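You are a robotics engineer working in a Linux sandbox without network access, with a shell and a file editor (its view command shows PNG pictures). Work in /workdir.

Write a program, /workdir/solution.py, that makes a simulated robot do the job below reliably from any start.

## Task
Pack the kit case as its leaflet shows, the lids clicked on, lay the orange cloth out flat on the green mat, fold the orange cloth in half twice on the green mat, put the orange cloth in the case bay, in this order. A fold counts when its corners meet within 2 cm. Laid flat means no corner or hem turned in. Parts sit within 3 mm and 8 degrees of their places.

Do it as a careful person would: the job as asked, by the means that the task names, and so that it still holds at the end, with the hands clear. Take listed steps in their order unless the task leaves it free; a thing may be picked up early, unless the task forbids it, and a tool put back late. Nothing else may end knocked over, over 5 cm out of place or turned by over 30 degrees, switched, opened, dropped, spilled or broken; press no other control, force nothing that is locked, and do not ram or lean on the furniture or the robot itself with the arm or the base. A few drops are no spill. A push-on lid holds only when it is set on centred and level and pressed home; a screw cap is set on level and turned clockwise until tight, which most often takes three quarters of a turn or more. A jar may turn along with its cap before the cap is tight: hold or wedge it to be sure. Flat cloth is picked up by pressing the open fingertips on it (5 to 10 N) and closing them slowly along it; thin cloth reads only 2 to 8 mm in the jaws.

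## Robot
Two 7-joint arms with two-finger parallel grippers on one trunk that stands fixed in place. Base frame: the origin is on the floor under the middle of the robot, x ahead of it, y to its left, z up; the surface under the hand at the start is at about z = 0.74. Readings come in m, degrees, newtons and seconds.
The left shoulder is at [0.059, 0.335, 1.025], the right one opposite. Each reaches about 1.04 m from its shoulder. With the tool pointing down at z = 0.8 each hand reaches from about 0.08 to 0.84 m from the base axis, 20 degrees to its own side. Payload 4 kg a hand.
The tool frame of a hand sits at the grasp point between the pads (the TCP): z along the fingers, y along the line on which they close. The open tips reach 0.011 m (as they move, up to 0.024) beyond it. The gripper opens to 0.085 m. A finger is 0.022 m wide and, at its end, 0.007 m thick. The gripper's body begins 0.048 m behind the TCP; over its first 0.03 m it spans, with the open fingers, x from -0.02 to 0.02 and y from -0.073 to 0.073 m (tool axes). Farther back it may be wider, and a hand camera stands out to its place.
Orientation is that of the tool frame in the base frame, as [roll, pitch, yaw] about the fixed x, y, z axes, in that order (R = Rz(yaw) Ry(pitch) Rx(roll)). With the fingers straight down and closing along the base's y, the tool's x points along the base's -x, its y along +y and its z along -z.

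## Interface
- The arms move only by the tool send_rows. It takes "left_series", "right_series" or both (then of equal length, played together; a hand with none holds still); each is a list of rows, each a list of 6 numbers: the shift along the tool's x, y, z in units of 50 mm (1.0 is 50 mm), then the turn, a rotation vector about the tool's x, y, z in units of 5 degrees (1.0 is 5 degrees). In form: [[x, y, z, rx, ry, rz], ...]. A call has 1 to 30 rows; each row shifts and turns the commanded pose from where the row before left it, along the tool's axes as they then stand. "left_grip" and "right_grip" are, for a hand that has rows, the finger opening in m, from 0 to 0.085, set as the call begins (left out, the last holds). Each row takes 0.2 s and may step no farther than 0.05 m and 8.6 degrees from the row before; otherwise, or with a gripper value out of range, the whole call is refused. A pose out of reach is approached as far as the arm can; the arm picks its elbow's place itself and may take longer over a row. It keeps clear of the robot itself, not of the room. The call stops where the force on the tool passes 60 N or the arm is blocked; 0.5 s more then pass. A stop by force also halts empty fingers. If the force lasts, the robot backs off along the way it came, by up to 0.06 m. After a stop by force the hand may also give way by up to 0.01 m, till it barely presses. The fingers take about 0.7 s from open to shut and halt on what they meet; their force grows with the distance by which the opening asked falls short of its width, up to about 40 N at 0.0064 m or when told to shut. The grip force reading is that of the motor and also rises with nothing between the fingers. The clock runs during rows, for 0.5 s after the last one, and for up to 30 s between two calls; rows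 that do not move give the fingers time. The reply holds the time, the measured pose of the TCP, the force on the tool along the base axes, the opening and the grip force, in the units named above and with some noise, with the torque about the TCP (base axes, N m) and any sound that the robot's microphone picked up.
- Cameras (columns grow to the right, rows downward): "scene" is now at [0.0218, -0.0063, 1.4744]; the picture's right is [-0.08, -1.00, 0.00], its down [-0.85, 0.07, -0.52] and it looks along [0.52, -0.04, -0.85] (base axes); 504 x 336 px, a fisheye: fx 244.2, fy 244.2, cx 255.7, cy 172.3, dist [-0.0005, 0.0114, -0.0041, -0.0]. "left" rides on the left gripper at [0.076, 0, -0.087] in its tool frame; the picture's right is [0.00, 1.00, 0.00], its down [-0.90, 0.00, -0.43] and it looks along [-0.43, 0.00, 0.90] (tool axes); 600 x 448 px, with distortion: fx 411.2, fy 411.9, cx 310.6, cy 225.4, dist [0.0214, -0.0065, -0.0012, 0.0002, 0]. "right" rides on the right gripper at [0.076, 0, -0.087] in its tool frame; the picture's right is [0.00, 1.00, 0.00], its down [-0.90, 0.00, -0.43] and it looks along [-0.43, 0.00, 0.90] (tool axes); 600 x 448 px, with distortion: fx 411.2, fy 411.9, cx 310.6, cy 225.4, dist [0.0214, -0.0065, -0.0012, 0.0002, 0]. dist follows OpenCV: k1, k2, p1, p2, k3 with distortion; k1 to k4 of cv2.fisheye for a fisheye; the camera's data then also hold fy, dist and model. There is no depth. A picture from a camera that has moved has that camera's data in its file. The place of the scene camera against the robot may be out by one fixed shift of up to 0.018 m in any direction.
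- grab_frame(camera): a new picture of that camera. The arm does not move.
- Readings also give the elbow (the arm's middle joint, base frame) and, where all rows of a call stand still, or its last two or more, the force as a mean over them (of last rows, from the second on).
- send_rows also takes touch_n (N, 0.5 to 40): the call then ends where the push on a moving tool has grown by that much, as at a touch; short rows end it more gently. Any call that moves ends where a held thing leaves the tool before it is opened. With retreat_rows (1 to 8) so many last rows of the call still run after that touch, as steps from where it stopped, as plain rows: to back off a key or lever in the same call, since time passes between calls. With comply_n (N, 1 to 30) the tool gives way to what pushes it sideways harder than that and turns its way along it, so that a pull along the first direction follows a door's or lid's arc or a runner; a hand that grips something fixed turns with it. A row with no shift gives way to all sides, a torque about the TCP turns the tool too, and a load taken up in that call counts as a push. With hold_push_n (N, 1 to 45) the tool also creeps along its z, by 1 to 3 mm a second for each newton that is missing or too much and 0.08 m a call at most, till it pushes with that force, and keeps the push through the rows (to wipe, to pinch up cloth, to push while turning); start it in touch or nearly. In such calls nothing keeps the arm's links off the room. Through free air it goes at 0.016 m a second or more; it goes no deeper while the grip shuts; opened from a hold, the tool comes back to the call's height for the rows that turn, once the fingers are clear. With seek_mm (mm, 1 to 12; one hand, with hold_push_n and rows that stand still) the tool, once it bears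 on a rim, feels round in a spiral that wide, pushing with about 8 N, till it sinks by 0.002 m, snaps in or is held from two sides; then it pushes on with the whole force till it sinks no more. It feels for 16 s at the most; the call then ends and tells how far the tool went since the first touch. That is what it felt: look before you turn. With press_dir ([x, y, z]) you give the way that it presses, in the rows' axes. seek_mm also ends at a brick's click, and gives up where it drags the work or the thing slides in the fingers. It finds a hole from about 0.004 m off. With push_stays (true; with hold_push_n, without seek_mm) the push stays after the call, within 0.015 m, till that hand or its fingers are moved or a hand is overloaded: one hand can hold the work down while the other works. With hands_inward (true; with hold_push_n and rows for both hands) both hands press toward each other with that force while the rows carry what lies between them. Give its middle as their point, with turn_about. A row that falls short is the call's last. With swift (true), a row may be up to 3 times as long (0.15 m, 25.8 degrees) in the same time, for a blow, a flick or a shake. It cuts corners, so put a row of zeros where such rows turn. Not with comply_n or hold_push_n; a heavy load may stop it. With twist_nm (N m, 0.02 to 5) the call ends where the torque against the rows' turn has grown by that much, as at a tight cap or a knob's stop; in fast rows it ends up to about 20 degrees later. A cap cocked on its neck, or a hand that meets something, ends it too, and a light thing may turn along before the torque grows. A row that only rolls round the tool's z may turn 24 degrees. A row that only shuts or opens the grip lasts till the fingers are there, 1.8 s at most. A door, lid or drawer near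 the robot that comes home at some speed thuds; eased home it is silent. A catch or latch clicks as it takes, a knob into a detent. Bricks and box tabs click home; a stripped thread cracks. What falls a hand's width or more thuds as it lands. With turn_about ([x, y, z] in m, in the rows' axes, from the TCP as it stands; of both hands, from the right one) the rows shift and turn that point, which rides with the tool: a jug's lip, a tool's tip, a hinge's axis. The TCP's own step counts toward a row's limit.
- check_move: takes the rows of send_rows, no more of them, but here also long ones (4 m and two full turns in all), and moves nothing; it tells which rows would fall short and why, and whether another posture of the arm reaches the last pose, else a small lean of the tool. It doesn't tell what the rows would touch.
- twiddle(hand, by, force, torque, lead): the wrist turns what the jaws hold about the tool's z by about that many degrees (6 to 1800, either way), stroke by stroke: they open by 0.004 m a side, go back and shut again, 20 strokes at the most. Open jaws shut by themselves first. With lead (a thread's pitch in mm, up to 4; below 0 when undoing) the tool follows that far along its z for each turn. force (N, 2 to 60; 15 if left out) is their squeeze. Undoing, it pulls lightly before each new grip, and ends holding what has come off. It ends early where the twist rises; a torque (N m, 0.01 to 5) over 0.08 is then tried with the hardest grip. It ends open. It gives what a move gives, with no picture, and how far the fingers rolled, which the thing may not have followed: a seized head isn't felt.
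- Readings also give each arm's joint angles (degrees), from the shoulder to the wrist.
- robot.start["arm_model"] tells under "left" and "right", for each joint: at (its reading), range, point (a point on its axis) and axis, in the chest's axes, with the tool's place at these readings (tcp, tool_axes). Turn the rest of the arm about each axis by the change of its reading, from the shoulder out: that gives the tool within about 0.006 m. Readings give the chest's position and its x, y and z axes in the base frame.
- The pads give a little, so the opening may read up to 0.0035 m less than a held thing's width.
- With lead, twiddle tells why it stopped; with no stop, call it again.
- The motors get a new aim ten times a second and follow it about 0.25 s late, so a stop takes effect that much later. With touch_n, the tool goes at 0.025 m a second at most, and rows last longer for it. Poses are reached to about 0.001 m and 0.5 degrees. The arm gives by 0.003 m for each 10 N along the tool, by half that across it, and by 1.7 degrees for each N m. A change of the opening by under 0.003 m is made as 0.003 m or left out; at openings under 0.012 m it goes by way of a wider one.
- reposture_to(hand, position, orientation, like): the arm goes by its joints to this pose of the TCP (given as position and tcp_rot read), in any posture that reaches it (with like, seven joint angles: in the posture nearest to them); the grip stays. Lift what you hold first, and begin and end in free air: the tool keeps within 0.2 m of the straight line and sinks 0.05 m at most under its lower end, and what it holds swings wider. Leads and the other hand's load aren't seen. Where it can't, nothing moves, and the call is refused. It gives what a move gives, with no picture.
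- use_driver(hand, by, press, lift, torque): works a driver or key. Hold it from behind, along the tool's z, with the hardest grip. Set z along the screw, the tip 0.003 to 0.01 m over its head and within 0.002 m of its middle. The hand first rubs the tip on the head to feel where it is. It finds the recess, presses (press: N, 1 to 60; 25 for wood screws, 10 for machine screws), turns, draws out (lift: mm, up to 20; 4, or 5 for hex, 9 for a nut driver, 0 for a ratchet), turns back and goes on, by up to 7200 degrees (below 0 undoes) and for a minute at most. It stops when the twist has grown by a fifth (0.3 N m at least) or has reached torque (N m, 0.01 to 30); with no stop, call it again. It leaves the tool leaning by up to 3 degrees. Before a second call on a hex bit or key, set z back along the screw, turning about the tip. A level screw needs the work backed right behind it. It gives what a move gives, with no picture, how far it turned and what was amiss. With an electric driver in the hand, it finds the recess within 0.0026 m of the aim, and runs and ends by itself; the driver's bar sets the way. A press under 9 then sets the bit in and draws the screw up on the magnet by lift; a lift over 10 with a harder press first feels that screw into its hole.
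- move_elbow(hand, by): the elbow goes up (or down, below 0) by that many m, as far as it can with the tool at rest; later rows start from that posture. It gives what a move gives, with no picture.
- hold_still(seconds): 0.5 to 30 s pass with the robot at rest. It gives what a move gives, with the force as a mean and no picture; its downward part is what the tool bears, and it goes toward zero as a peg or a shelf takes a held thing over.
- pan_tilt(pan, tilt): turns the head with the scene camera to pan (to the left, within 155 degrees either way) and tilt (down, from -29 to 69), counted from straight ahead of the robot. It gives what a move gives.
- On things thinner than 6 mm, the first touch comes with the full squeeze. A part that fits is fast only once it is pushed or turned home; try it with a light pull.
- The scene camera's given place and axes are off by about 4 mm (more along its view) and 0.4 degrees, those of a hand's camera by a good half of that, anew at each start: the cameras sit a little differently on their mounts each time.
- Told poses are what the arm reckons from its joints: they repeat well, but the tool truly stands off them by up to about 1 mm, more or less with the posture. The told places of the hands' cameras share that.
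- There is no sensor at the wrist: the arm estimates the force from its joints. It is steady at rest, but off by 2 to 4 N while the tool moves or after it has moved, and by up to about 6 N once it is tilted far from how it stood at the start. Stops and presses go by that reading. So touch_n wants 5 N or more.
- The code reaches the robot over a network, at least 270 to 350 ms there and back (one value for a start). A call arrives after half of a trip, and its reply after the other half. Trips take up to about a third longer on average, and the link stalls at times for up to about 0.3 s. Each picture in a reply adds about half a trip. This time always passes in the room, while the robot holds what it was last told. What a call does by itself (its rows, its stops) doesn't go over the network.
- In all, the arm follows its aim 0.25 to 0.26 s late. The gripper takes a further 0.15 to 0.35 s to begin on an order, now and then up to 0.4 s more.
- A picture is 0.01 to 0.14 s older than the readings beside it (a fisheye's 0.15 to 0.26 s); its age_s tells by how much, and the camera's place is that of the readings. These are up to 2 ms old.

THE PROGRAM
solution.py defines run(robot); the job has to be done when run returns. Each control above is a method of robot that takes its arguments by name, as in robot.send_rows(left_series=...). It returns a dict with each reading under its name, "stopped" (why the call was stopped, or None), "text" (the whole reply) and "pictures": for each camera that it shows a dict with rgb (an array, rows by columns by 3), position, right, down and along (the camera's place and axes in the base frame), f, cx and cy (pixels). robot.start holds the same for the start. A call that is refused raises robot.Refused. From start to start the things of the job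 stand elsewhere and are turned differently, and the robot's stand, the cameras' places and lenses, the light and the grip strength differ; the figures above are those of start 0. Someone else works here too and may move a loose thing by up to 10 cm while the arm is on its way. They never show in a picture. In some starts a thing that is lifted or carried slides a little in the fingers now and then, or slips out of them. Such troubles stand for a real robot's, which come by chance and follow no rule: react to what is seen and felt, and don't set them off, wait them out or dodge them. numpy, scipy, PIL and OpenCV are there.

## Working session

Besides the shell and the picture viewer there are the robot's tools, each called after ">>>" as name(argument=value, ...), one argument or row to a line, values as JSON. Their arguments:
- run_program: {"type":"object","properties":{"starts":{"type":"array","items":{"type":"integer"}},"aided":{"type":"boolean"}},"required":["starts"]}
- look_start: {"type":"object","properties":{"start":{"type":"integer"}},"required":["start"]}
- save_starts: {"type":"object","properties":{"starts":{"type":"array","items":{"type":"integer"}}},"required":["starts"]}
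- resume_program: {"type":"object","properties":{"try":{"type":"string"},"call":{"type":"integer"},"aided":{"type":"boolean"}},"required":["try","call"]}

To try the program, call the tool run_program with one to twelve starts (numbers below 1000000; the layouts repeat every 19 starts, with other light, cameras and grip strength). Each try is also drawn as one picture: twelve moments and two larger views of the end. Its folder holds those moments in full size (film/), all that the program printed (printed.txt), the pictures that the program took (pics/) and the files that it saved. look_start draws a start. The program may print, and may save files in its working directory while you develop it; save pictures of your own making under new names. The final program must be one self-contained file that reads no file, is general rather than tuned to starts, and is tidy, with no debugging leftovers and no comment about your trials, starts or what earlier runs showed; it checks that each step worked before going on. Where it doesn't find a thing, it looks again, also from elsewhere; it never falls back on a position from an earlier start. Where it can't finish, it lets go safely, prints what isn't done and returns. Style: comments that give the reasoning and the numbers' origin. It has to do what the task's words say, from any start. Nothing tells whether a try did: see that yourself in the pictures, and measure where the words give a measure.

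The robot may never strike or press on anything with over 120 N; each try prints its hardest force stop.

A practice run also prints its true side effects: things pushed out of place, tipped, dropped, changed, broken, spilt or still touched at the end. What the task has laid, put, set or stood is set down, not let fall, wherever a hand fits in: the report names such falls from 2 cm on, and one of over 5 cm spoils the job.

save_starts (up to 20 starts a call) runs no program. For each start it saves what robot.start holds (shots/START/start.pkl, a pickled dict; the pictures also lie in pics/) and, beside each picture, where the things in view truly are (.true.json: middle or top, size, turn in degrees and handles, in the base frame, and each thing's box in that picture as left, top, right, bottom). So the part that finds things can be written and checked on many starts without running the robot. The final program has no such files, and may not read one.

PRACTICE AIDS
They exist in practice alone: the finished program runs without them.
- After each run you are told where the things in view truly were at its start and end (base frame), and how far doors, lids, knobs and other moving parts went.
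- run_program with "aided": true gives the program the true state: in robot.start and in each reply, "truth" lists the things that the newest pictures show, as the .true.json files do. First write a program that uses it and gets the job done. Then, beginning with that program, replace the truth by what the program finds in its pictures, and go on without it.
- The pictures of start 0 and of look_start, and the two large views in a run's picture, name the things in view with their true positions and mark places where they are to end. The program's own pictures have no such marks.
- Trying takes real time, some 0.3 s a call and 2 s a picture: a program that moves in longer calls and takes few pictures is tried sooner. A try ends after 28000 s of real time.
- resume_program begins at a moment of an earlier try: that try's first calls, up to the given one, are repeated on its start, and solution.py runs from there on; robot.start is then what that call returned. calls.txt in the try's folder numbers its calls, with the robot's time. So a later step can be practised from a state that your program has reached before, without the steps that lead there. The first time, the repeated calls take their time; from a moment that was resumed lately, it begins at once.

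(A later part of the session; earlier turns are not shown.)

```bash
cd /workdir; python dev/off.py 057; grep -hE '^(GRIP|TROUBLE|SHEET|NOTE|BAY)' runs/057_start*/log.txt | cut -c1-200
```

```text
057_start57 2 F1 size [259. 179.] flaw 4 0:(1,3,z2) 3:(3,1,z1) 1:(3,-0,z2) 2:(0,7,z1)
SHEET 0.516 [ 0.467  -0.1499] 3.5 [0.2594 0.1787] 0.0039
GRIP [0.0037, 0.003]
NOTE hang lean 0 0 z 0.885 dx -23 -16 -11 10 dy -17 -17 -14 -23 z 37 29 28 38
NOTE edge 0 0.765 lean 0 0 z 0.765 dx -103 -104 -103 -88 dy -17 -18 -15 -22 z 7 5 3 1
NOTE    down lean 0 0 z 0.755 dx -108 -109 -108 -92 dy -20 -20 -18 -25 z 6 5 3 1
NOTE edge 0 0.79 lean 0 0 z 0.789 dx -87 -89 -87 -74 dy -20 -20 -19 -25 z 7 5 3 1
NOTE    down lean 0 0 z 0.756 dx -84 -87 -85 -72 dy -21 -21 -20 -26 z 7 5 3 1
NOTE edge -35 0.765 lean -35 -35 z 0.764 dx -104 -109 -109 -98 dy -19 -19 -19 -23 z 7 5 4 1
NOTE    down lean -35 -35 z 0.756 dx -107 -113 -112 -102 dy -19 -19 -19 -23 z 7 5 4 1
NOTE edge -35 0.785 lean -35 -35 z 0.785 dx -93 -99 -95 -89 dy -20 -19 -21 -22 z 7 5 3 1
NOTE    down lean -35 -35 z 0.755 dx -107 -108 -105 -98 dy -19 -22 -23 -25 z 7 5 3 1
NOTE edge -55 0.77 lean -55 -43 z 0.77 dx -100 -109 -107 -100 dy -23 -21 -22 -24 z 7 5 3 1
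NOTE    down lean -55 -40 z 0.755 dx -106 -116 -113 -106 dy -21 -19 -20 -22 z 6 5 3 1
```

```bash
cd /workdir
cat src/25_things.py src/28_eyes.py src/30_kit.py src/90_main.py
```

```text
# ---------------------------------------------------------------------------------- the kit's things
# The case, in its own frame: a tray with 6 mm walls and, along its front, a block with the wells.

CASE = vec(0.236, 0.240)
CASE_FLOOR = TABLE + 0.006
BLOCK_TOP = TABLE + 0.022
WALL_TOP = TABLE + 0.030
BLOCK_BACK = -0.060
WELLS = [vec(-0.089, 0.084), vec(-0.089, 0.024), vec(-0.089, -0.036)]
HOLE = vec(-0.089, -0.090)
BAY_MIDDLE = vec(0.026, 0)
BAY = vec(0.172, 0.228)
LEAFLET_ORDER = ('red', 'yellow', 'blue')   # the pots from left to right

# The parts are turned shapes.  hulls: convex lengths from the top down, as (radius, height).
# rings: edges on the top.  grip: the fingertips' height over the foot.  seat: the foot's height
# once packed.  mouth: the height of the opening that it goes into.
Shape = namedtuple('Shape', 'radius height hulls rings grip seat mouth')
SHAPES = {
    'pot': Shape(0.022, 0.042, [[(0.022, 0), (0.022, 0.042)]], [0.0219, 0.0191],
                 0.021, CASE_FLOOR, BLOCK_TOP),
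    'lid': Shape(0.022, 0.016, [[(0.0219, 0.007), (0.0219, 0.015), (0.0213, 0.016)]], [0.0213],
                 0.0065, CASE_FLOOR + 0.036, CASE_FLOOR + 0.042),
    'pusher': Shape(0.012, 0.056, [[(0.009, 0.030), (0.012, 0.040), (0.012, 0.050), (0.009, 0.056)],
                                   [(0.0088, 0), (0.0088, 0.030)]], [0.009],
                    0.032, CASE_FLOOR, BLOCK_TOP)}


class Case:
    def __init__(self, xy, yaw):
        self.xy, self.yaw = xy, yaw

    def at(self, local):
        return self.xy + turned(local, self.yaw)

    def local(self, xy):
        return turned(xy - self.xy, -self.yaw)

    def distance(self, xy):
        return norm(np.maximum(abs(self.local(xy)) - CASE / 2, 0))

    def covers(self, view):
        """The case's part of a picture, with a margin; its wood is much like the cloth in colour."""
        box = np.concatenate([at_height(strokes(self.at(rectangle(CASE + 0.012)))[:, 0], z)
                              for z in (TABLE, WALL_TOP)])
        hull = cv2.convexHull(view.pixels(box).round().astype(np.int32))
        return cv2.fillConvexPoly(0 * view.clear, hull, 1) > 0

    def edges(self):
        """The block's top, both edges of each well's chamfer and both of the walls' top."""
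        x, y = CASE / 2
        loops = [at_height([(-x, -y), (BLOCK_BACK, -y), (BLOCK_BACK, y), (-x, y)], BLOCK_TOP),
                 at_height([(BLOCK_BACK, -y), (x, -y), (x, y), (BLOCK_BACK, y),
                            (BLOCK_BACK, y - 0.006), (x - 0.006, y - 0.006),
                            (x - 0.006, 0.006 - y), (BLOCK_BACK, 0.006 - y)], WALL_TOP)]
        for middle, radius in [*((well, 0.0226) for well in WELLS), (HOLE, 0.0094)]:
            loops += [at_height(middle + circle(radius + wider), BLOCK_TOP - 0.0015 + wider)
                      for wider in (0, 0.0015)]
        lines = np.concatenate([strokes(loop) for loop in loops])
        return at_height(self.at(lines[..., :2]), lines[..., 2])

    def refitted(self, views, span, step):
        """The case as these views show it, and how clearly.  It turns about its middle well."""
        pivot, lines = self.at(WELLS[1]), self.edges()

        def moved(points, values):
            return at_height(pivot + values[:2] + turned(points[..., :2] - pivot, values[2]), points[..., 2])

        sights = []
        for view in views:
            covered = cv2.dilate(sum(view.colour(name) for name in LEAFLET_ORDER), np.ones((7, 7)))
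            sights.append((view, lines[view.sample(covered, view.pixels(lines.mean(1))[None])[0] < 0.5]))
        degrees = np.degrees(1 / 0.15)          # per metre of shift at the case's far end
        values, clearness = fit_edges(sights, moved, [span, span, span * degrees],
                                      [step, step, step * degrees])
        return Case(moved(at_height(self.xy, 0), values)[:2], self.yaw + values[2]), clearness

    def colour_order(self, view):
        """The colour tags on the front, under the wells; they repeat the leaflet's picture."""
        patch = np.stack(np.meshgrid(np.linspace(-0.012, 0.012, 9), np.linspace(0.006, 0.016, 5)), -1)
        shares = {}
        for index, well in enumerate(WELLS):
            front = np.stack([0 * patch[..., 0] - CASE[0] / 2, well[1] + patch[..., 0]], -1)
            pixels = view.pixels(at_height(self.at(front), TABLE + patch[..., 1]))
            for name in LEAFLET_ORDER:
                shares[index, name] = view.sample(view.colour(name), pixels).mean()
        order = max(itertools.permutations(LEAFLET_ORDER),
                    key=lambda order: sum(shares[entry] for entry in enumerate(order)))
        return order if min(shares[entry] for entry in enumerate(order)) > 0.3 else LEAFLET_ORDER


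def part_edges(view, shape, foot, axes=np.eye(3)):
    """The edges that a part shows to a view: the rings on its top and its outline."""
    def ring(radius, height):
        return foot + at_height(circle(radius), height) @ axes.T

    lines = [strokes(ring(radius, shape.height)) for radius in shape.rings]
    nearer = []
    for hull in shape.hulls:
        points = np.concatenate([ring(*entry) for entry in hull])
        pixels = view.pixels(points).astype(np.float32)
        order = cv2.convexHull(pixels, returnPoints=False)[:, 0]
        outline = strokes(points[order])
        lines.append(outline[[all(cv2.pointPolygonTest(cover, tuple(pixel), False) < 0 for cover in nearer)
                              for pixel in view.pixels(outline.mean(1))]])
        nearer.append(pixels[order])
    return np.concatenate(lines)


def likeness(view, part, xy, z):
    """0 to 1: is the top of the part's colour, set off from what is round it, and open or shut?

    A lid's face is even to within a tenth; inside a pot's rim the light falls off by a fifth
    or more.
    """
    colour, kind = part
    shape = SHAPES[kind]

    def ring(image, radius, depth=0.0):
        points = at_height(xy + circle(radius), z + shape.height - depth)
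        return view.sample(image, view.pixels(points[shown])[None])[0]

    shown = view.sees(at_height(xy + circle(shape.radius), z + shape.height))
    if not shown.any():
        return 0.0
    filled = ring(view.colour(colour), shape.radius - 0.003, 0.002).mean()
    spilt = ring(view.colour(colour), shape.radius + 0.004, 0.006).mean()
    score = min(filled / 0.8, 1) * min((1 - spilt) / 0.4, 1)
    if kind == 'pusher':
        return score if z == TABLE else 1.0     # in the case it is brown on brown
    face = np.array([ring(view.value, radius) for radius in (0.005, 0.011, 0.0172)]) + 0.001
    dark, bright = np.percentile(face, [10, 90])
    under_rim = np.median(face[2] / (ring(view.value, 0.0208) + 0.001))
    shut = (np.clip((dark / bright - 0.82) / 0.08, 0, 1) + np.clip((under_rim - 0.9) / 0.07, 0, 1)) / 2
    return score * (0.4 + 0.6 * (shut if kind == 'lid' else 1 - shut))


def fit_standing(views, kind, xy, z, span):
    """Where near xy a part stands on the level z, and how clear its edges are."""
    for reach in (span, 0.002):
        sights = [(view, part_edges(view, SHAPES[kind], at_height(xy, z))) for view in views]
        shift, clearness = fit_edges(sights, lambda points, shift: points + at_height(shift, 0),
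                                     [reach, reach], [0.001, 0.001])
        xy = xy + shift
    return xy, clearness


def fit_part(views, part, xy, z=TABLE, span=0.012):
    """The same from the views that show its top, with a score of about 0.8 if it is that part."""
    shape = SHAPES[part[1]]
    top = at_height(xy + circle(shape.radius, 12), z + shape.height)
    views = [view for view in views if view.sees(top).mean() > 0.8]
    if not views:
        return xy, 0.0
    xy, clearness = fit_standing(views, part[1], xy, z, span)
    return xy, clearness * np.mean([likeness(view, part, xy, z) for view in views])


def fit_held(view, kind, fingertips, axes):
    """How a part sits in the jaws: its foot's shift in the tool's axes, and its tilt.

    The jaws centre it along y, so it can only slide along x and z and turn about y.
    """
    shape = SHAPES[kind]
    upright = axes @ FINGERS_DOWN
    foot = fingertips - upright[:, 2] * shape.grip
    middle = foot + upright[:, 2] * (shape.grip + shape.height) / 2

    def moved(points, values):
        turn = Rotation.from_rotvec(axes[:, 1] * values[3], degrees=True).as_matrix()
        return middle + (points - middle) @ turn.T + axes @ values[:3]

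    values, clearness = fit_edges([(view, part_edges(view, shape, foot, upright))], moved,
                                  [0.009, 0.001, 0.013, 12], [0.0008, 0.001, 0.001, 3])
    return (moved(foot, values) - foot) @ axes, values[3], clearness


def find_part(views, part, plan, allowed):
    """The places where a part may be, best first, each with its score."""
    colour, kind = part
    shape = SHAPES[kind]
    z = TABLE + shape.height - 0.004
    disc = plan.disc(shape.radius - 0.003).astype(np.float32)
    band = plan.disc(shape.radius + 0.014).astype(np.float32)
    patch, seen = 0, 0
    for view in views:
        mask = plan.of(view, view.colour(colour), z)
        inner, whole = (cv2.filter2D(mask, -1, kernel) for kernel in (disc, band))
        patch = patch + inner / disc.sum() - (whole - inner) / (band.sum() - disc.sum())
        seen = seen + plan.of(view, view.clear, z)
    patch = np.where(allowed(plan.xy), patch / np.maximum(seen, 1), 0)
    found = []
    for _ in range(4):
        xy, value = plan.best(patch)
        if value < 0.2:
            break
        found.append(fit_part(views, part, xy))
        patch[norm(plan.xy - xy) < 0.03] = 0
    return sorted(found, key=lambda entry: -entry[1])


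# ---------------------------------------------------------------------------------- looking

class Eyes:
    """Takes the pictures, with each hand's camera corrected once it has been calibrated."""

    def __init__(self, arms):
        self.arms = arms
        self.fix = {camera: np.zeros(6) for camera in (*HANDS, 'scene')}
        self.mounts = {hand: [] for hand in HANDS}

    def reading_offset(self, hand):
        """The pose readings stand up to 1 mm off the frame in which the camera's place is told.

        That offset is fixed in the room while the mount turns with the hand, so pictures at
        several yaws tell them apart.
        """
        model = [np.hstack([np.eye(3), axes]) for _, axes in self.mounts[hand]] + [0.5 * np.eye(3, 6)]
        told = [place for place, _ in self.mounts[hand]] + [np.zeros(3)]
        return np.linalg.lstsq(np.concatenate(model), np.concatenate(told), rcond=None)[0][:3]

    def look(self, camera):
        picture = dict(self.arms.call('grab_frame', camera=camera)['pictures'][camera])
        if camera not in HANDS:
            return View(picture)
        tcp, axes = self.arms.frame(camera)
        self.mounts[camera].append((picture['position'] - tcp, axes))
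        picture['position'] = picture['position'] - self.reading_offset(camera)
        view = View(picture, self.fix[camera])
        view.hide_fingers(tcp, axes, self.arms.width(camera))
        return view

    def look_from(self, hand, p, grip=None):
        self.arms.go(hand, reachable(hand, p), grip, settle=1)
        return self.look(hand)

    @staticmethod
    def above(hand, xy):
        """The camera 45 cm over xy; the hand leans by the camera's own 25 degrees to look straight down."""
        return reachable(hand, pose(xy - vec(0.022, 0), 1.06, 180 * SIDE[hand], (25, 0)))

    def overhead(self, hand, xy, grip=None):
        self.arms.rise([hand], 0.88)
        return self.look_from(hand, self.above(hand, xy), grip)

    def find_work(self):
        """The mat and the case, roughly, from the head's camera.  Both hands must be at rest."""
        bench = Plan((0.1, -0.9), (1.1, 0.9), 0.005)
        for pan, tilt in ((0, 55), (30, 50), (-30, 50)):
            self.arms.call('pan_tilt', pan=pan, tilt=tilt)
            view = self.look('scene')
            mat, _, mat_score = find_rectangle([view], 'green', MAT, TABLE, bench)
            case, yaw, case_score = find_rectangle([view], 'wood', CASE, TABLE + 0.015, bench,
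                                                   range(-40, 41, 5))
            if min(mat_score, case_score) > 0.4:
                return mat, Case(case, yaw), view
        raise Trouble('the mat and the case are nowhere to be seen')

    def calibrate(self, hand, mat):
        """One view of the mat from high up and three low ones with the hand turned.

        Gives the mat's middle as the first of them shows it.
        """
        side = SIDE[hand]
        views = [self.overhead(hand, mat, WIDE)]
        for z, yaw in ((0.93, 180), (0.87, 90), (0.87, 260)):
            views.append(self.look_from(hand, pose(mat + vec(-0.14, 0.08 * side), z, yaw * side)))
        try:
            self.fix[hand] = calibrate(views)
        except Trouble as trouble:
            print(f'The {hand} camera stays as told: {trouble}.')
        views[0].correct(self.fix[hand])
        self.arms.park([hand])
        return find_rectangle(views[:1], 'green', MAT, TABLE, Plan(mat - 0.36, mat + 0.36, 0.0025))[0]


# ---------------------------------------------------------------------------------- packing the kit

PACKER = 'left'                             # the case stands on this hand's side
PUSHER = ('dark', 'pusher')
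CARRY_Z = 0.85                              # a held part's foot then clears the packed ones
HOVER_Z = 0.84
FOUND = 0.55                                # a part in view scores about 0.8, anything else under 0.5


def name_of(part):
    return ' '.join(part)


class Kit:
    """Pots into their wells, lids onto their pots, then the pusher, as the leaflet numbers them."""

    def __init__(self, arms, eyes, case, front_view):
        self.arms, self.eyes, self.case = arms, eyes, case
        self.find_case()
        order = self.case.colour_order(front_view)
        say('NOTE', order)
        self.homes = {(colour, kind): well for kind in ('pot', 'lid') for colour, well in zip(order, WELLS)}
        self.homes[PUSHER] = HOLE
        self.packed = set()
        self.places = {}
        self.cloth = np.zeros((0, 2))
        self.taken_at = None

    def loose(self):
        return [part for part in self.homes if part not in self.packed]

    def find_case(self):
        """From straight above where it last was: first by its colour, then by its edges."""
        for shift in ((-0.05, 0), (-0.10, -0.10), (-0.10, 0.10)):
            view = self.eyes.overhead(PACKER, self.case.xy + shift)
            case, clearness = self.case.refitted([view], 0.008, 0.0013)
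            if clearness < 0.65:
                plan = Plan(self.case.xy - 0.35, self.case.xy + 0.35, 0.003)
                xy, yaw, _ = find_rectangle([view], 'wood', CASE, BLOCK_TOP, plan, range(-45, 46, 3))
                case, clearness = Case(xy, yaw).refitted([view], 0.012, 0.0015)
            if clearness >= 0.65:
                self.case = case
                return view
        raise Trouble('the case is not to be seen')

    def survey(self):
        """Find the case and the loose parts; they lie before the case and on the mat."""
        views = [self.find_case()]
        views += [self.eyes.overhead(PACKER, self.case.xy + vec(-0.18, y), WIDE) for y in (0.09, -0.11, -0.31)]
        plan = Plan(self.case.xy - vec(0.45, 0.62), self.case.xy + vec(0.2, 0.32), 0.002)
        self.places = {}
        self.spot(views, plan)
        cloth = sum(plan.of(view, view.colour('cloth'), TABLE + 0.01) for view in views) \
            > 0.7 * sum(plan.of(view, view.clear, TABLE + 0.01) for view in views) + 0.1
        cloth = cv2.morphologyEx(cloth.astype(np.uint8), cv2.MORPH_OPEN, plan.disc(0.014)) > 0
        self.cloth = plan.xy[cloth & (self.case.distance(plan.xy) > 0.01)][::7]

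    def spot(self, views, plan):
        """Note where these views show loose parts; gives those that they show."""
        seen = {}
        for part in self.loose():
            found = find_part(views, part, plan, lambda xy: self.case.distance(xy) > 0.005)
            if found and found[0][1] > FOUND:
                seen[part] = found[0][0]
        self.places.update(seen)
        return seen

    def grasp_yaw(self, part, opening):
        """The yaw that leaves the open fingers and their links most room."""
        xy = self.places[part]

        def room(yaw):
            along = np.array([side * (opening / 2 + out) for side in (1, -1) for out in (0.004, 0.02)])
            fingers = xy + along[:, None] * heading(yaw + 90)
            gaps = [0.03, self.case.distance(fingers).min()]
            gaps += [norm(fingers - place).min() - SHAPES[other[1]].radius
                     for other, place in self.places.items() if other != part]
            if len(self.cloth):
                gaps.append(norm(fingers[:, None] - self.cloth).min() + 0.005)
            return min(gaps) - 1e-5 * abs(yaw - 90)

        return max(range(70, 250, 10), key=room)

    def close_look(self, part, opening):
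        """Hover over the part and find it again: it may have been moved meanwhile."""
        for _ in range(3):
            if part not in self.places:
                self.survey()
                continue
            self.arms.rise([PACKER], HOVER_Z)
            xy = self.places[part]
            view = self.eyes.look_from(PACKER, pose(xy, HOVER_Z, self.grasp_yaw(part, opening)), opening)
            if part not in self.spot([view], Plan(xy - 0.13, xy + 0.13, 0.002)):
                del self.places[part]
            elif norm(self.places[part] - xy) < 0.01:
                return
        raise Trouble(f'the {name_of(part)} is not to be found')

    def take(self, part):
        """Grip the standing part.  Gives its foot in the tool's axes, and the in-hand fit of that."""
        arms, shape = self.arms, SHAPES[part[1]]
        opening = 2 * shape.radius + 0.018
        self.close_look(part, opening)
        grip = pose(self.places[part], TABLE + shape.grip, self.grasp_yaw(part, opening))
        arms.go(PACKER, shifted(grip, z=shape.height - shape.grip + 0.025), speed=0.1)
        if arms.go(PACKER, grip, speed=0.025, settle=1, touch_n=7)['stopped']:
            raise Trouble(f'the fingers met something on their way to the {name_of(part)}')
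        # 9 mm under the width gives the full squeeze, so that the part does not swing in the pads.
        arms.hold({PACKER: 2 * shape.radius - 0.009}, 2)
        view = self.eyes.look(PACKER)
        xy, clearness = fit_standing([view], part[1], arms.pose(PACKER)[:2], TABLE, 0.005)
        if not self.holds(part) or clearness < 0.6:
            raise Trouble(f'the {name_of(part)} is not in the jaws')
        del self.places[part]
        self.taken_at = grip
        fingertips, axes = arms.pose(PACKER)[:3], arms.frame(PACKER)[1]
        return (at_height(xy, TABLE) - fingertips) @ axes, fit_held(view, part[1], fingertips, axes)

    def holds(self, part):
        return abs(self.arms.width(PACKER) + 0.001 - 2 * SHAPES[part[1]].radius) < 0.004

    def aim(self, part, grasp):
        """Look past the held part at its place.  Gives that place, the part's foot and its tilt."""
        arms, (foot, (first_shift, first_tilt, _)) = self.arms, grasp
        for _ in range(3):
            yaw = 90 + self.case.yaw
            arms.rise([PACKER], CARRY_Z)
            view = self.eyes.look_from(PACKER, pose(self.case.at(self.homes[part]) + 0.03 * heading(yaw), CARRY_Z, yaw))
            if not self.holds(part):
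                raise Trouble(f'the {name_of(part)} has slipped out')
            case, clearness = self.case.refitted([view], 0.005, 0.0007)
            if clearness > 0.6:
                break
            self.find_case()
        else:
            raise Trouble('the case is not where it was seen')
        self.case = case
        place = case.at(self.homes[part])
        if part[1] == 'lid':
            place, score = fit_part([view], (part[0], 'pot'), place, CASE_FLOOR, 0.003)
            if score < 0.4:
                raise Trouble(f'the {part[0]} pot does not stand open in its well')
        shift, tilt, _ = fit_held(view, part[1], arms.pose(PACKER)[:3], arms.frame(PACKER)[1])
        slide, tilt = shift - first_shift, tilt - first_tilt
        say('HELD', part, (foot * 1000).round(1), (slide * 1000).round(1), round(tilt, 1), round(clearness, 2))
        # The fit scatters by half a millimetre and a degree; smaller changes are none.
        if norm(slide) < 0.0012 and abs(tilt) < 2.5:
            return place, foot, 0.0
        return place, foot + slide * (1, 0, 1), tilt if abs(tilt) > 2.5 else 0.0

    def insert(self, part, place, foot, tilt):
        """Twist the part in like a cork.

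        The wells leave 0.6 mm all round, less than the arm's error, and their chamfers are too
        rough to guide a straight push.  While the part turns, friction acts round it and no
        longer against its sliding to the middle.
        """
        arms, shape = self.arms, SHAPES[part[1]]

        def with_foot_at(z, twist):
            yaw = 90 + self.case.yaw + twist
            p = pose(place, z, yaw, tilt * heading(yaw))
            p[:3] -= tool_frame(p)[1] @ foot
            return p

        arms.go(PACKER, with_foot_at(shape.mouth + 0.018, -25), settle=1)
        arms.go(PACKER, with_foot_at(shape.mouth + 0.002, -25), speed=0.05, settle=1)
        twists = [*np.linspace(-25, 25, 8), *np.linspace(25, -25, 9)[1:], -19, -13, -7, 0]
        slow_end = max(shape.mouth - 0.006, shape.seat + 0.002)
        heights = [*np.linspace(shape.mouth + 0.0015, slow_end, 16), *np.linspace(slow_end, shape.seat - 0.002, 5)[1:]]
        heard = arms.play({PACKER: list(map(with_foot_at, heights, twists))}, touch_n=12)['text']

        def depth_left():
            return (arms.pose(PACKER)[:3] + arms.frame(PACKER)[1] @ foot)[2] - shape.seat

        if part[1] == 'lid' and depth_left() < 0.0045:
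            heard += arms.play({PACKER: [arms.pose(PACKER)] * 7}, hold_push_n=25)['text']
        say('INSERT', part, round(depth_left() * 1000, 1), 'snap' in heard)
        return depth_left() < shape.mouth - shape.seat - 0.003, 'snap' in heard

    def let_go(self, part):
        self.taken_at = None
        self.arms.hold({PACKER: 2 * SHAPES[part[1]].radius + 0.012}, 2)
        self.arms.rise([PACKER], CARRY_Z)

    def put_back(self, part):
        """After trouble: a part that is still in the jaws is set down where it stood."""
        arms = self.arms
        if self.taken_at is not None and self.holds(part):
            arms.rise([PACKER], CARRY_Z)
            arms.go(PACKER, pose(self.taken_at[:2], CARRY_Z, self.taken_at[3]))
            arms.go(PACKER, shifted(self.taken_at, z=0.025), speed=0.1)
            arms.go(PACKER, self.taken_at, speed=0.025, touch_n=7)
        self.taken_at = None
        arms.hold({PACKER: 2 * SHAPES[part[1]].radius + 0.018}, 2)
        arms.rise([PACKER], CARRY_Z)

    def seated(self, part):
        """Does the part stand upright at its place?  Tilted by 8 degrees its top is 5 mm off."""
        yaw, home = 90 + self.case.yaw, self.case.at(self.homes[part])
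        view = self.eyes.look_from(PACKER, pose(home + 0.02 * heading(yaw), CARRY_Z + 0.01, yaw), WIDE)
        case, clearness = self.case.refitted([view], 0.005, 0.0007)
        if clearness > 0.6:
            self.case = case
        home = self.case.at(self.homes[part])
        xy, score = fit_part([view], part, home, SHAPES[part[1]].seat, 0.006)
        say('SEATED', part, ((xy - home) * 1000).round(1), round(score, 2), round(clearness, 2))
        return score > 0.4 and norm(xy - home) < (0.005 if part == PUSHER else 0.003)

    def press(self, part):
        """Fingertips on the part's top or rim, with the 30 N that the firmest push fit takes."""
        arms, shape = self.arms, SHAPES[part[1]]
        top = pose(self.case.at(self.homes[part]), shape.seat + shape.height, 90 + self.case.yaw)
        arms.go(PACKER, shifted(top, z=0.025), 0.034 if part[1] == 'pot' else 0.006, settle=2)
        heard = arms.go(PACKER, shifted(top, z=-0.005), speed=0.025, touch_n=6)['text']
        heard += arms.play({PACKER: [arms.pose(PACKER)] * 8}, hold_push_n=30)['text']
        height = arms.pose(PACKER)[2] - top[2]
        arms.rise([PACKER], CARRY_Z)
        say('PRESS', part, round(height * 1000, 1), 'snap' in heard)
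        return 'snap' in heard or height < 0.002

    def put(self, part):
        grasp = self.take(part)
        for _ in range(3):
            entered, clicked = self.insert(part, *self.aim(part, grasp))
            if entered or clicked:
                break
        else:
            raise Trouble(f'the {name_of(part)} does not go in')
        self.let_go(part)
        # The depth is only reckoned from the hand, in which the part may have slid; so look.
        if not ((clicked or part[1] != 'lid') and self.seated(part) or self.press(part) and self.seated(part)):
            raise Trouble(f'the {name_of(part)} does not sit right')
        self.packed.add(part)

    def pack(self):
        self.survey()
        for part in self.loose():
            for _ in range(3):
                try:
                    self.put(part)
                    break
                except Trouble as trouble:
                    say('TROUBLE', trouble)
                    self.put_back(part)
                    self.places = {}
                    if self.seated(part) and self.press(part):
                        self.packed.add(part)
                        break
            else:
                raise Trouble(f'the {name_of(part)} could not be packed')
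        self.find_case()


# ---------------------------------------------------------------------------------- the job

def run(robot):
    arms = Arms(robot)
    eyes = Eyes(arms)
    to_do = ['pack the kit', 'lay the cloth flat, fold it twice and put it in the bay']
    try:
        for hand in HANDS:
            arms.unwind(hand)
        mat, case, view = eyes.find_work()
        for hand in HANDS:
            mat = eyes.calibrate(hand, mat)
        kit = Kit(arms, eyes, case, view)
        kit.pack()
        to_do.pop(0)
        say('NOTE', 'PACKED')
        Cloth(arms, eyes, mat, kit.case).finish()
        to_do.pop(0)
    except Trouble as trouble:
        say('END', trouble)
        print(f'Stopped because {trouble}.  Not done: {"; ".join(to_do)}.')
    with contextlib.suppress(Trouble):
        arms.park(HANDS)
    if not to_do:
        print('The kit is packed and the folded cloth lies in the bay.')
```

```bash
cd /workdir && cat src/35_outline.py; sed -n 1,120p src/20_vision.py
```

```text
# ---------------------------------------------------------------------------------- the cloth's outline

CLOTH = vec(0.354, 0.254)

# inward: the bearing of the corner's bisector.  index: its place along the outline.
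Corner = namedtuple('Corner', 'xy inward score index')
Flaw = namedtuple('Flaw', 'xy inward missing')
# yaw: that of the long side.  flaw: how far the outline and the rectangle are apart at the worst.
Sheet = namedtuple('Sheet', 'xy yaw size flaw')


class Outline:
    """The cloth from above, as a closed line with a point every millimetre."""

    def __init__(self, views, masks, plan, z=TABLE):
        # Each spot is taken from the camera most nearly above it: folds stand up from the bench.
        seen = np.array([plan.of(view, view.clear, z) > 0.99 for view in views])
        nearest = np.argmin([norm(plan.xy - view.origin[:2]) for view in views] + 9.0 * ~seen, 0)
        share = np.choose(nearest, [plan.of(view, mask, z) for view, mask in zip(views, masks)])
        self.shade = np.choose(nearest, [plan.of(view, np.log(view.value + 0.02), z) for view in views])
        mask = cv2.morphologyEx((share > 0.5).astype(np.uint8), cv2.MORPH_CLOSE, plan.disc(0.002))
        contours = cv2.findContours(mask, cv2.RETR_EXTERNAL, cv2.CHAIN_APPROX_NONE)[0]
        contour = max(contours, key=cv2.contourArea, default=None)
        self.area = 0 if contour is None else cv2.contourArea(contour) * plan.step ** 2
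        if self.area < 0.025 ** 2:
            raise Trouble('the cloth is not in view')
        self.plan, self.mask = plan, cv2.drawContours(0 * mask, [contour], 0, 1, -1)
        self.middle = plan.xy[self.mask > 0].mean(0)
        line = gaussian_filter1d(plan.place(contour[:, 0]), 0.001 / plan.step, axis=0, mode='wrap')
        run = np.cumsum(norm(line - np.roll(line, 1, 0)))
        self.points = np.stack([np.interp(np.arange(0, run[-1], 0.001), run, values, period=run[-1])
                                for values in line.T], 1)
        well_seen = cv2.erode(seen.any(0).astype(np.uint8), plan.disc(0.003), borderValue=0)
        self.cut_off = self.at(well_seen, self.points) < 0.5

    def at(self, image, points):
        return View.sample(image, self.plan.cell(points).reshape(1, -1, 2)).reshape(points.shape[:-1])

    def stretch(self, first, last):
        count = len(self.points)
        return self.points[(first + np.arange((last - first) % count + 1)) % count]

    def corners(self):
        """Points where two straight hems meet, best first.

        A fold also makes a point in the outline, but mostly a blunt one with curved sides, shaded
        where it stands up.  The cloth's own corners are square, sharp and evenly lit.
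        """
        before, after = (np.roll(self.points, shift, 0) - self.points for shift in (14, -14))
        pointed = (before * after).sum(1) / (norm(before) * norm(after) + 1e-9)
        pointed[self.at(self.mask, self.points + (before + after) / 4) < 0.5] = -1
        peaks = (pointed == maximum_filter1d(pointed, 21, mode='wrap')) & (pointed > -0.75)
        found = []
        for index in np.flatnonzero(peaks & ~maximum_filter1d(self.cut_off, 21, mode='wrap')):
            tip, middles, ways, wobble = self.points[index], [], [], 0
            for hem in (self.stretch(index - 22, index - 4), self.stretch(index + 4, index + 22)):
                _, spread, axes = np.linalg.svd(hem - hem.mean(0))
                middles.append(hem.mean(0))
                ways.append(axes[0] * np.sign(axes[0] @ (hem.mean(0) - tip)))
                wobble += spread[1] / np.sqrt(len(hem)) / 2
            angle, inward = abs(wrap(bearing(ways[0]) - bearing(ways[1]))), bearing(ways[0] + ways[1])
            runs = np.linalg.lstsq(np.stack([ways[0], -ways[1]], 1), middles[1] - middles[0], rcond=None)[0]
            meeting = middles[0] + runs[0] * ways[0]
            blunt = norm(self.stretch(index - 6, index + 6) - meeting).min()
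            fan = heading(inward + np.linspace(-0.33, 0.33, 7) * angle).T
            uneven = self.at(self.shade, tip + np.linspace(0.006, 0.028, 8)[:, None, None] * fan).std()
            misses = vec((angle - 88) / 22, wobble / 0.0005, max(blunt - 0.0015, 0) / 0.002, uneven / 0.06)
            found.append(Corner(meeting if blunt < 0.004 else tip, inward, 4 / (4 + misses @ misses), index))
        return sorted(found, key=lambda corner: -corner.score)

    def between(self, a, b):
        """The shorter way along the outline between two corners: x along its chord, y inward."""
        line = min(self.stretch(a.index, b.index), self.stretch(b.index, a.index), key=len)
        return turned(line - line[0], -bearing(line[-1] - line[0]))

    def chord(self, xy, way):
        """Where the line through xy keeps 25 mm inside the outline: the middle and half length."""
        steps = np.arange(-0.2, 0.2, 0.002)
        inner = cv2.erode(self.mask, self.plan.disc(0.025))
        inside = steps[self.at(inner, xy + steps[:, None] * heading(way)) > 0.5]
        if not len(inside):
            raise Trouble('the cloth has no room for the fingers')
        return (inside[0] + inside[-1]) / 2, (inside[-1] - inside[0]) / 2

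    def flaws(self, sheet):
        """How much may be turned in at each of the sheet's sides, and at each of its corners."""
        sides, corners = [], []
        for quarter in range(4):
            inward, size = sheet.yaw + 90 * quarter, np.roll(sheet.size, quarter)
            line = sheet.xy + turned(np.linspace(*rectangle(size)[[0, 3]], 51), inward)
            gaps = norm(line[:, None] - self.points).min(1)
            sides.append(Flaw(line[25], wrap(inward), max(gaps[6:-6].max(), CLOTH[quarter % 2] - size[0])))
            corners.append(Flaw(line[0], wrap(inward + 45), gaps[0]))
        return sides, corners

    def halving_line(self, sheet, along):
        """A point and the bearing of the line midway between the two ends that lie along that way.

        The cloth keeps a slight shear, so that line is not always square to its sides.
        """
        x, y = turned(self.points - sheet.xy, -along).T
        ends = abs(y) < 0.8 * abs(y).max()
        slope, offset = np.mean([np.polyfit(y[end], x[end], 1) for end in (ends & (x > 0), ends & (x < 0))], 0)
        return sheet.xy + offset * heading(along), along + 90 - np.degrees(np.arctan(slope))

    def sheet(self):
        """The rectangle that most of the outline follows."""
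        def outside(values):
            return (abs(turned(self.points - values[:2], -values[2])) - values[3:] / 2).max(1)

        middle, size, yaw = cv2.minAreaRect(self.points.astype(np.float32))
        values = least_squares(outside, [*middle, yaw, *size], loss='soft_l1', f_scale=0.001,
                               x_scale=[1, 1, 400, 1, 1]).x
        xy, yaw, size = values[:2], values[2], values[3:]
        gaps = norm(xy + turned(rectangle(size), yaw)[:, None] - self.points).min(1)
        flaw = max(abs(outside(values)).max(), gaps.max())
        if size[1] > size[0]:
            yaw, size = yaw + 90, size[::-1]
        return Sheet(xy, wrap(yaw, 180), size, flaw)


# ---------------------------------------------------------------------------------- pictures
# A colour is (hue, half width of its hue band, least saturation), with room for a colour cast.

COLOURS = {'red': (-2, 11, 0.45), 'yellow': (45, 10, 0.55), 'blue': (224, 25, 0.40),
           'green': (148, 35, 0.18), 'cloth': (19, 13, 0.36), 'wood': (24, 16, 0.30),
           'dark': (15, 13, 0.25)}
GRID = 0.05                                 # pitch of the lines printed on the mat
MAT = vec(0.46, 0.41)


def finger_reach(width):
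    """How far the fingertips stand beyond the TCP: they swing on 57 mm links."""
    return TIP - 0.057 * (1 - np.cos(np.arcsin((width / 2 - 0.005) / 0.057)))


class View:
    """A picture and its camera.  fix is a shift and a turn of the camera along its own axes."""

    def __init__(self, picture, fix=np.zeros(6)):
        self.rgb = np.ascontiguousarray(picture['rgb'], np.uint8)
        self.told = vec(*picture['position']), np.array(
            [picture[axis] for axis in ('right', 'down', 'along')], float).T
        self.focal = vec(picture['f'], picture.get('fy', picture['f']))
        self.centre = vec(picture['cx'], picture['cy'])
        self.dist = vec(*picture.get('dist', [0] * 5))
        self.fisheye = picture.get('model') == 'fisheye'
        self.smooth = cv2.GaussianBlur(self.rgb.astype(np.float32) / 255, (0, 0), 0.7)
        self.hue, self.saturation, self.value = cv2.split(
            cv2.cvtColor(self.smooth, cv2.COLOR_RGB2HSV))
        self.clear = np.ones(self.value.shape, np.uint8)
        self.correct(fix)

    def correct(self, fix):
        origin, axes = self.told
        self.origin = origin + axes @ fix[:3]
        self.axes = axes @ Rotation.from_rotvec(fix[3:]).as_matrix()

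    def hide_fingers(self, tcp, axes, width):
        """Mark what the hand's own fingers cover: each pad and the links that widen behind it."""
        reach, inner = finger_reach(width), width / 2

        def box(half, across, along):
            return list(itertools.product((-half, half), across, along))

        pad = box(0.012, (inner + 0.0005, inner + 0.009), (reach + 0.001, reach - 0.039))
        knuckle = box(0.014, (inner + 0.006, inner + 0.021), (reach - 0.022, reach - 0.045))
        links = box(0.021, (0.03, inner + 0.04), (-0.045, -0.055))
        for corners, side in itertools.product((pad, pad[2:4] + pad[6:] + knuckle, knuckle + links), (1, -1)):
            pixels = self.pixels(tcp + vec(*corners) * (1, side, 1) @ axes.T)
            cv2.fillConvexPoly(self.clear, cv2.convexHull(pixels.round().astype(np.int32)), 0)

    def pixels(self, points):
        local = (points - self.origin) @ self.axes
        flat = local[..., :2] / np.maximum(local[..., 2:], 1e-3)
        flat = flat * np.minimum(1, (30 if self.fisheye else 1.6) / (norm(flat)[..., None] + 1e-9))
        x, y = flat[..., 0], flat[..., 1]
        r2 = x * x + y * y + 1e-12
        if self.fisheye:
            angle = np.arctan(np.sqrt(r2))
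            bent = angle * np.polyval([*self.dist[3::-1], 1], angle ** 2)
            return flat * (bent / np.sqrt(r2))[..., None] * self.focal + self.centre
        k1, k2, p1, p2, k3 = self.dist
        radial = 1 + r2 * (k1 + r2 * (k2 + r2 * k3))
        return np.stack([x * radial + 2 * p1 * x * y + p2 * (r2 + 2 * x * x),
                         y * radial + 2 * p2 * x * y + p1 * (r2 + 2 * y * y)], -1) \
            * self.focal + self.centre

    def rays(self, pixels):
        """Directions in the camera's own axes."""
        flat = ((np.asarray(pixels, float) - self.centre) / self.focal).reshape(-1, 1, 2)
        straighten = cv2.fisheye.undistortPoints if self.fisheye else cv2.undistortPoints
        return at_height(straighten(flat, np.eye(3), self.dist).reshape(-1, 2), 1.0)

    def hit(self, rays, z=TABLE):
        """Where rays meet the level z."""
        ways = rays @ self.axes.T
        return self.origin[:2] + ways[:, :2] * ((z - self.origin[2]) / np.minimum(ways[:, 2], -1e-3))[:, None]

    def colour(self, name):
        hue, band, least = COLOURS[name]
        return ((abs(wrap(self.hue - hue)) < band) & (self.saturation > least)
                & (self.value > 0.08) & (self.clear > 0)).astype(np.uint8)

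    def gradients(self):
        """The colour gradient's squares and product, summed over the three channels."""
        soft = cv2.GaussianBlur(self.smooth, (0, 0), 0.7)
        gy, gx = np.gradient(soft, axis=(0, 1)) / (soft.max(2, keepdims=True) + 0.15)
        return np.stack([(gx * gx).sum(2), (gx * gy).sum(2), (gy * gy).sum(2)], -1) \
            * self.clear[..., None]

    def edge(self, pixels, normals):
        """How clear an edge runs across each normal, 0 to 1; grain alone gives about 0.2."""
        nx, ny = normals.T
        weights = np.stack([nx * nx, 2 * nx * ny, ny * ny], -1).astype(np.float32)
        square = (self.sample(self.gradients, pixels) * weights).sum(-1)
        slope = np.sqrt(np.maximum(square, 0))
        return slope / (slope + 0.025)

    def sees(self, points):
        return self.sample(self.clear, self.pixels(points).reshape(1, -1, 2))[0] > 0.9

    @staticmethod
    def sample(image, pixels):
        """The image at those pixels (an array of rows by columns by 2); zero outside it."""
        return cv2.remap(image.astype(np.float32), pixels.astype(np.float32), None, cv2.INTER_LINEAR)


class Plan:
    """A raster over the bench: rows run along x, columns along y."""

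    def __init__(self, low, high, step):
        self.low, self.step = vec(*low), step
        self.xy = np.stack(np.meshgrid(*(np.arange(a, b, step) for a, b in zip(low, high)),
                                       indexing='ij'), -1)

    def of(self, view, image, z=TABLE):
        return view.sample(image, view.pixels(at_height(self.xy, z)))

    def place(self, points):
```

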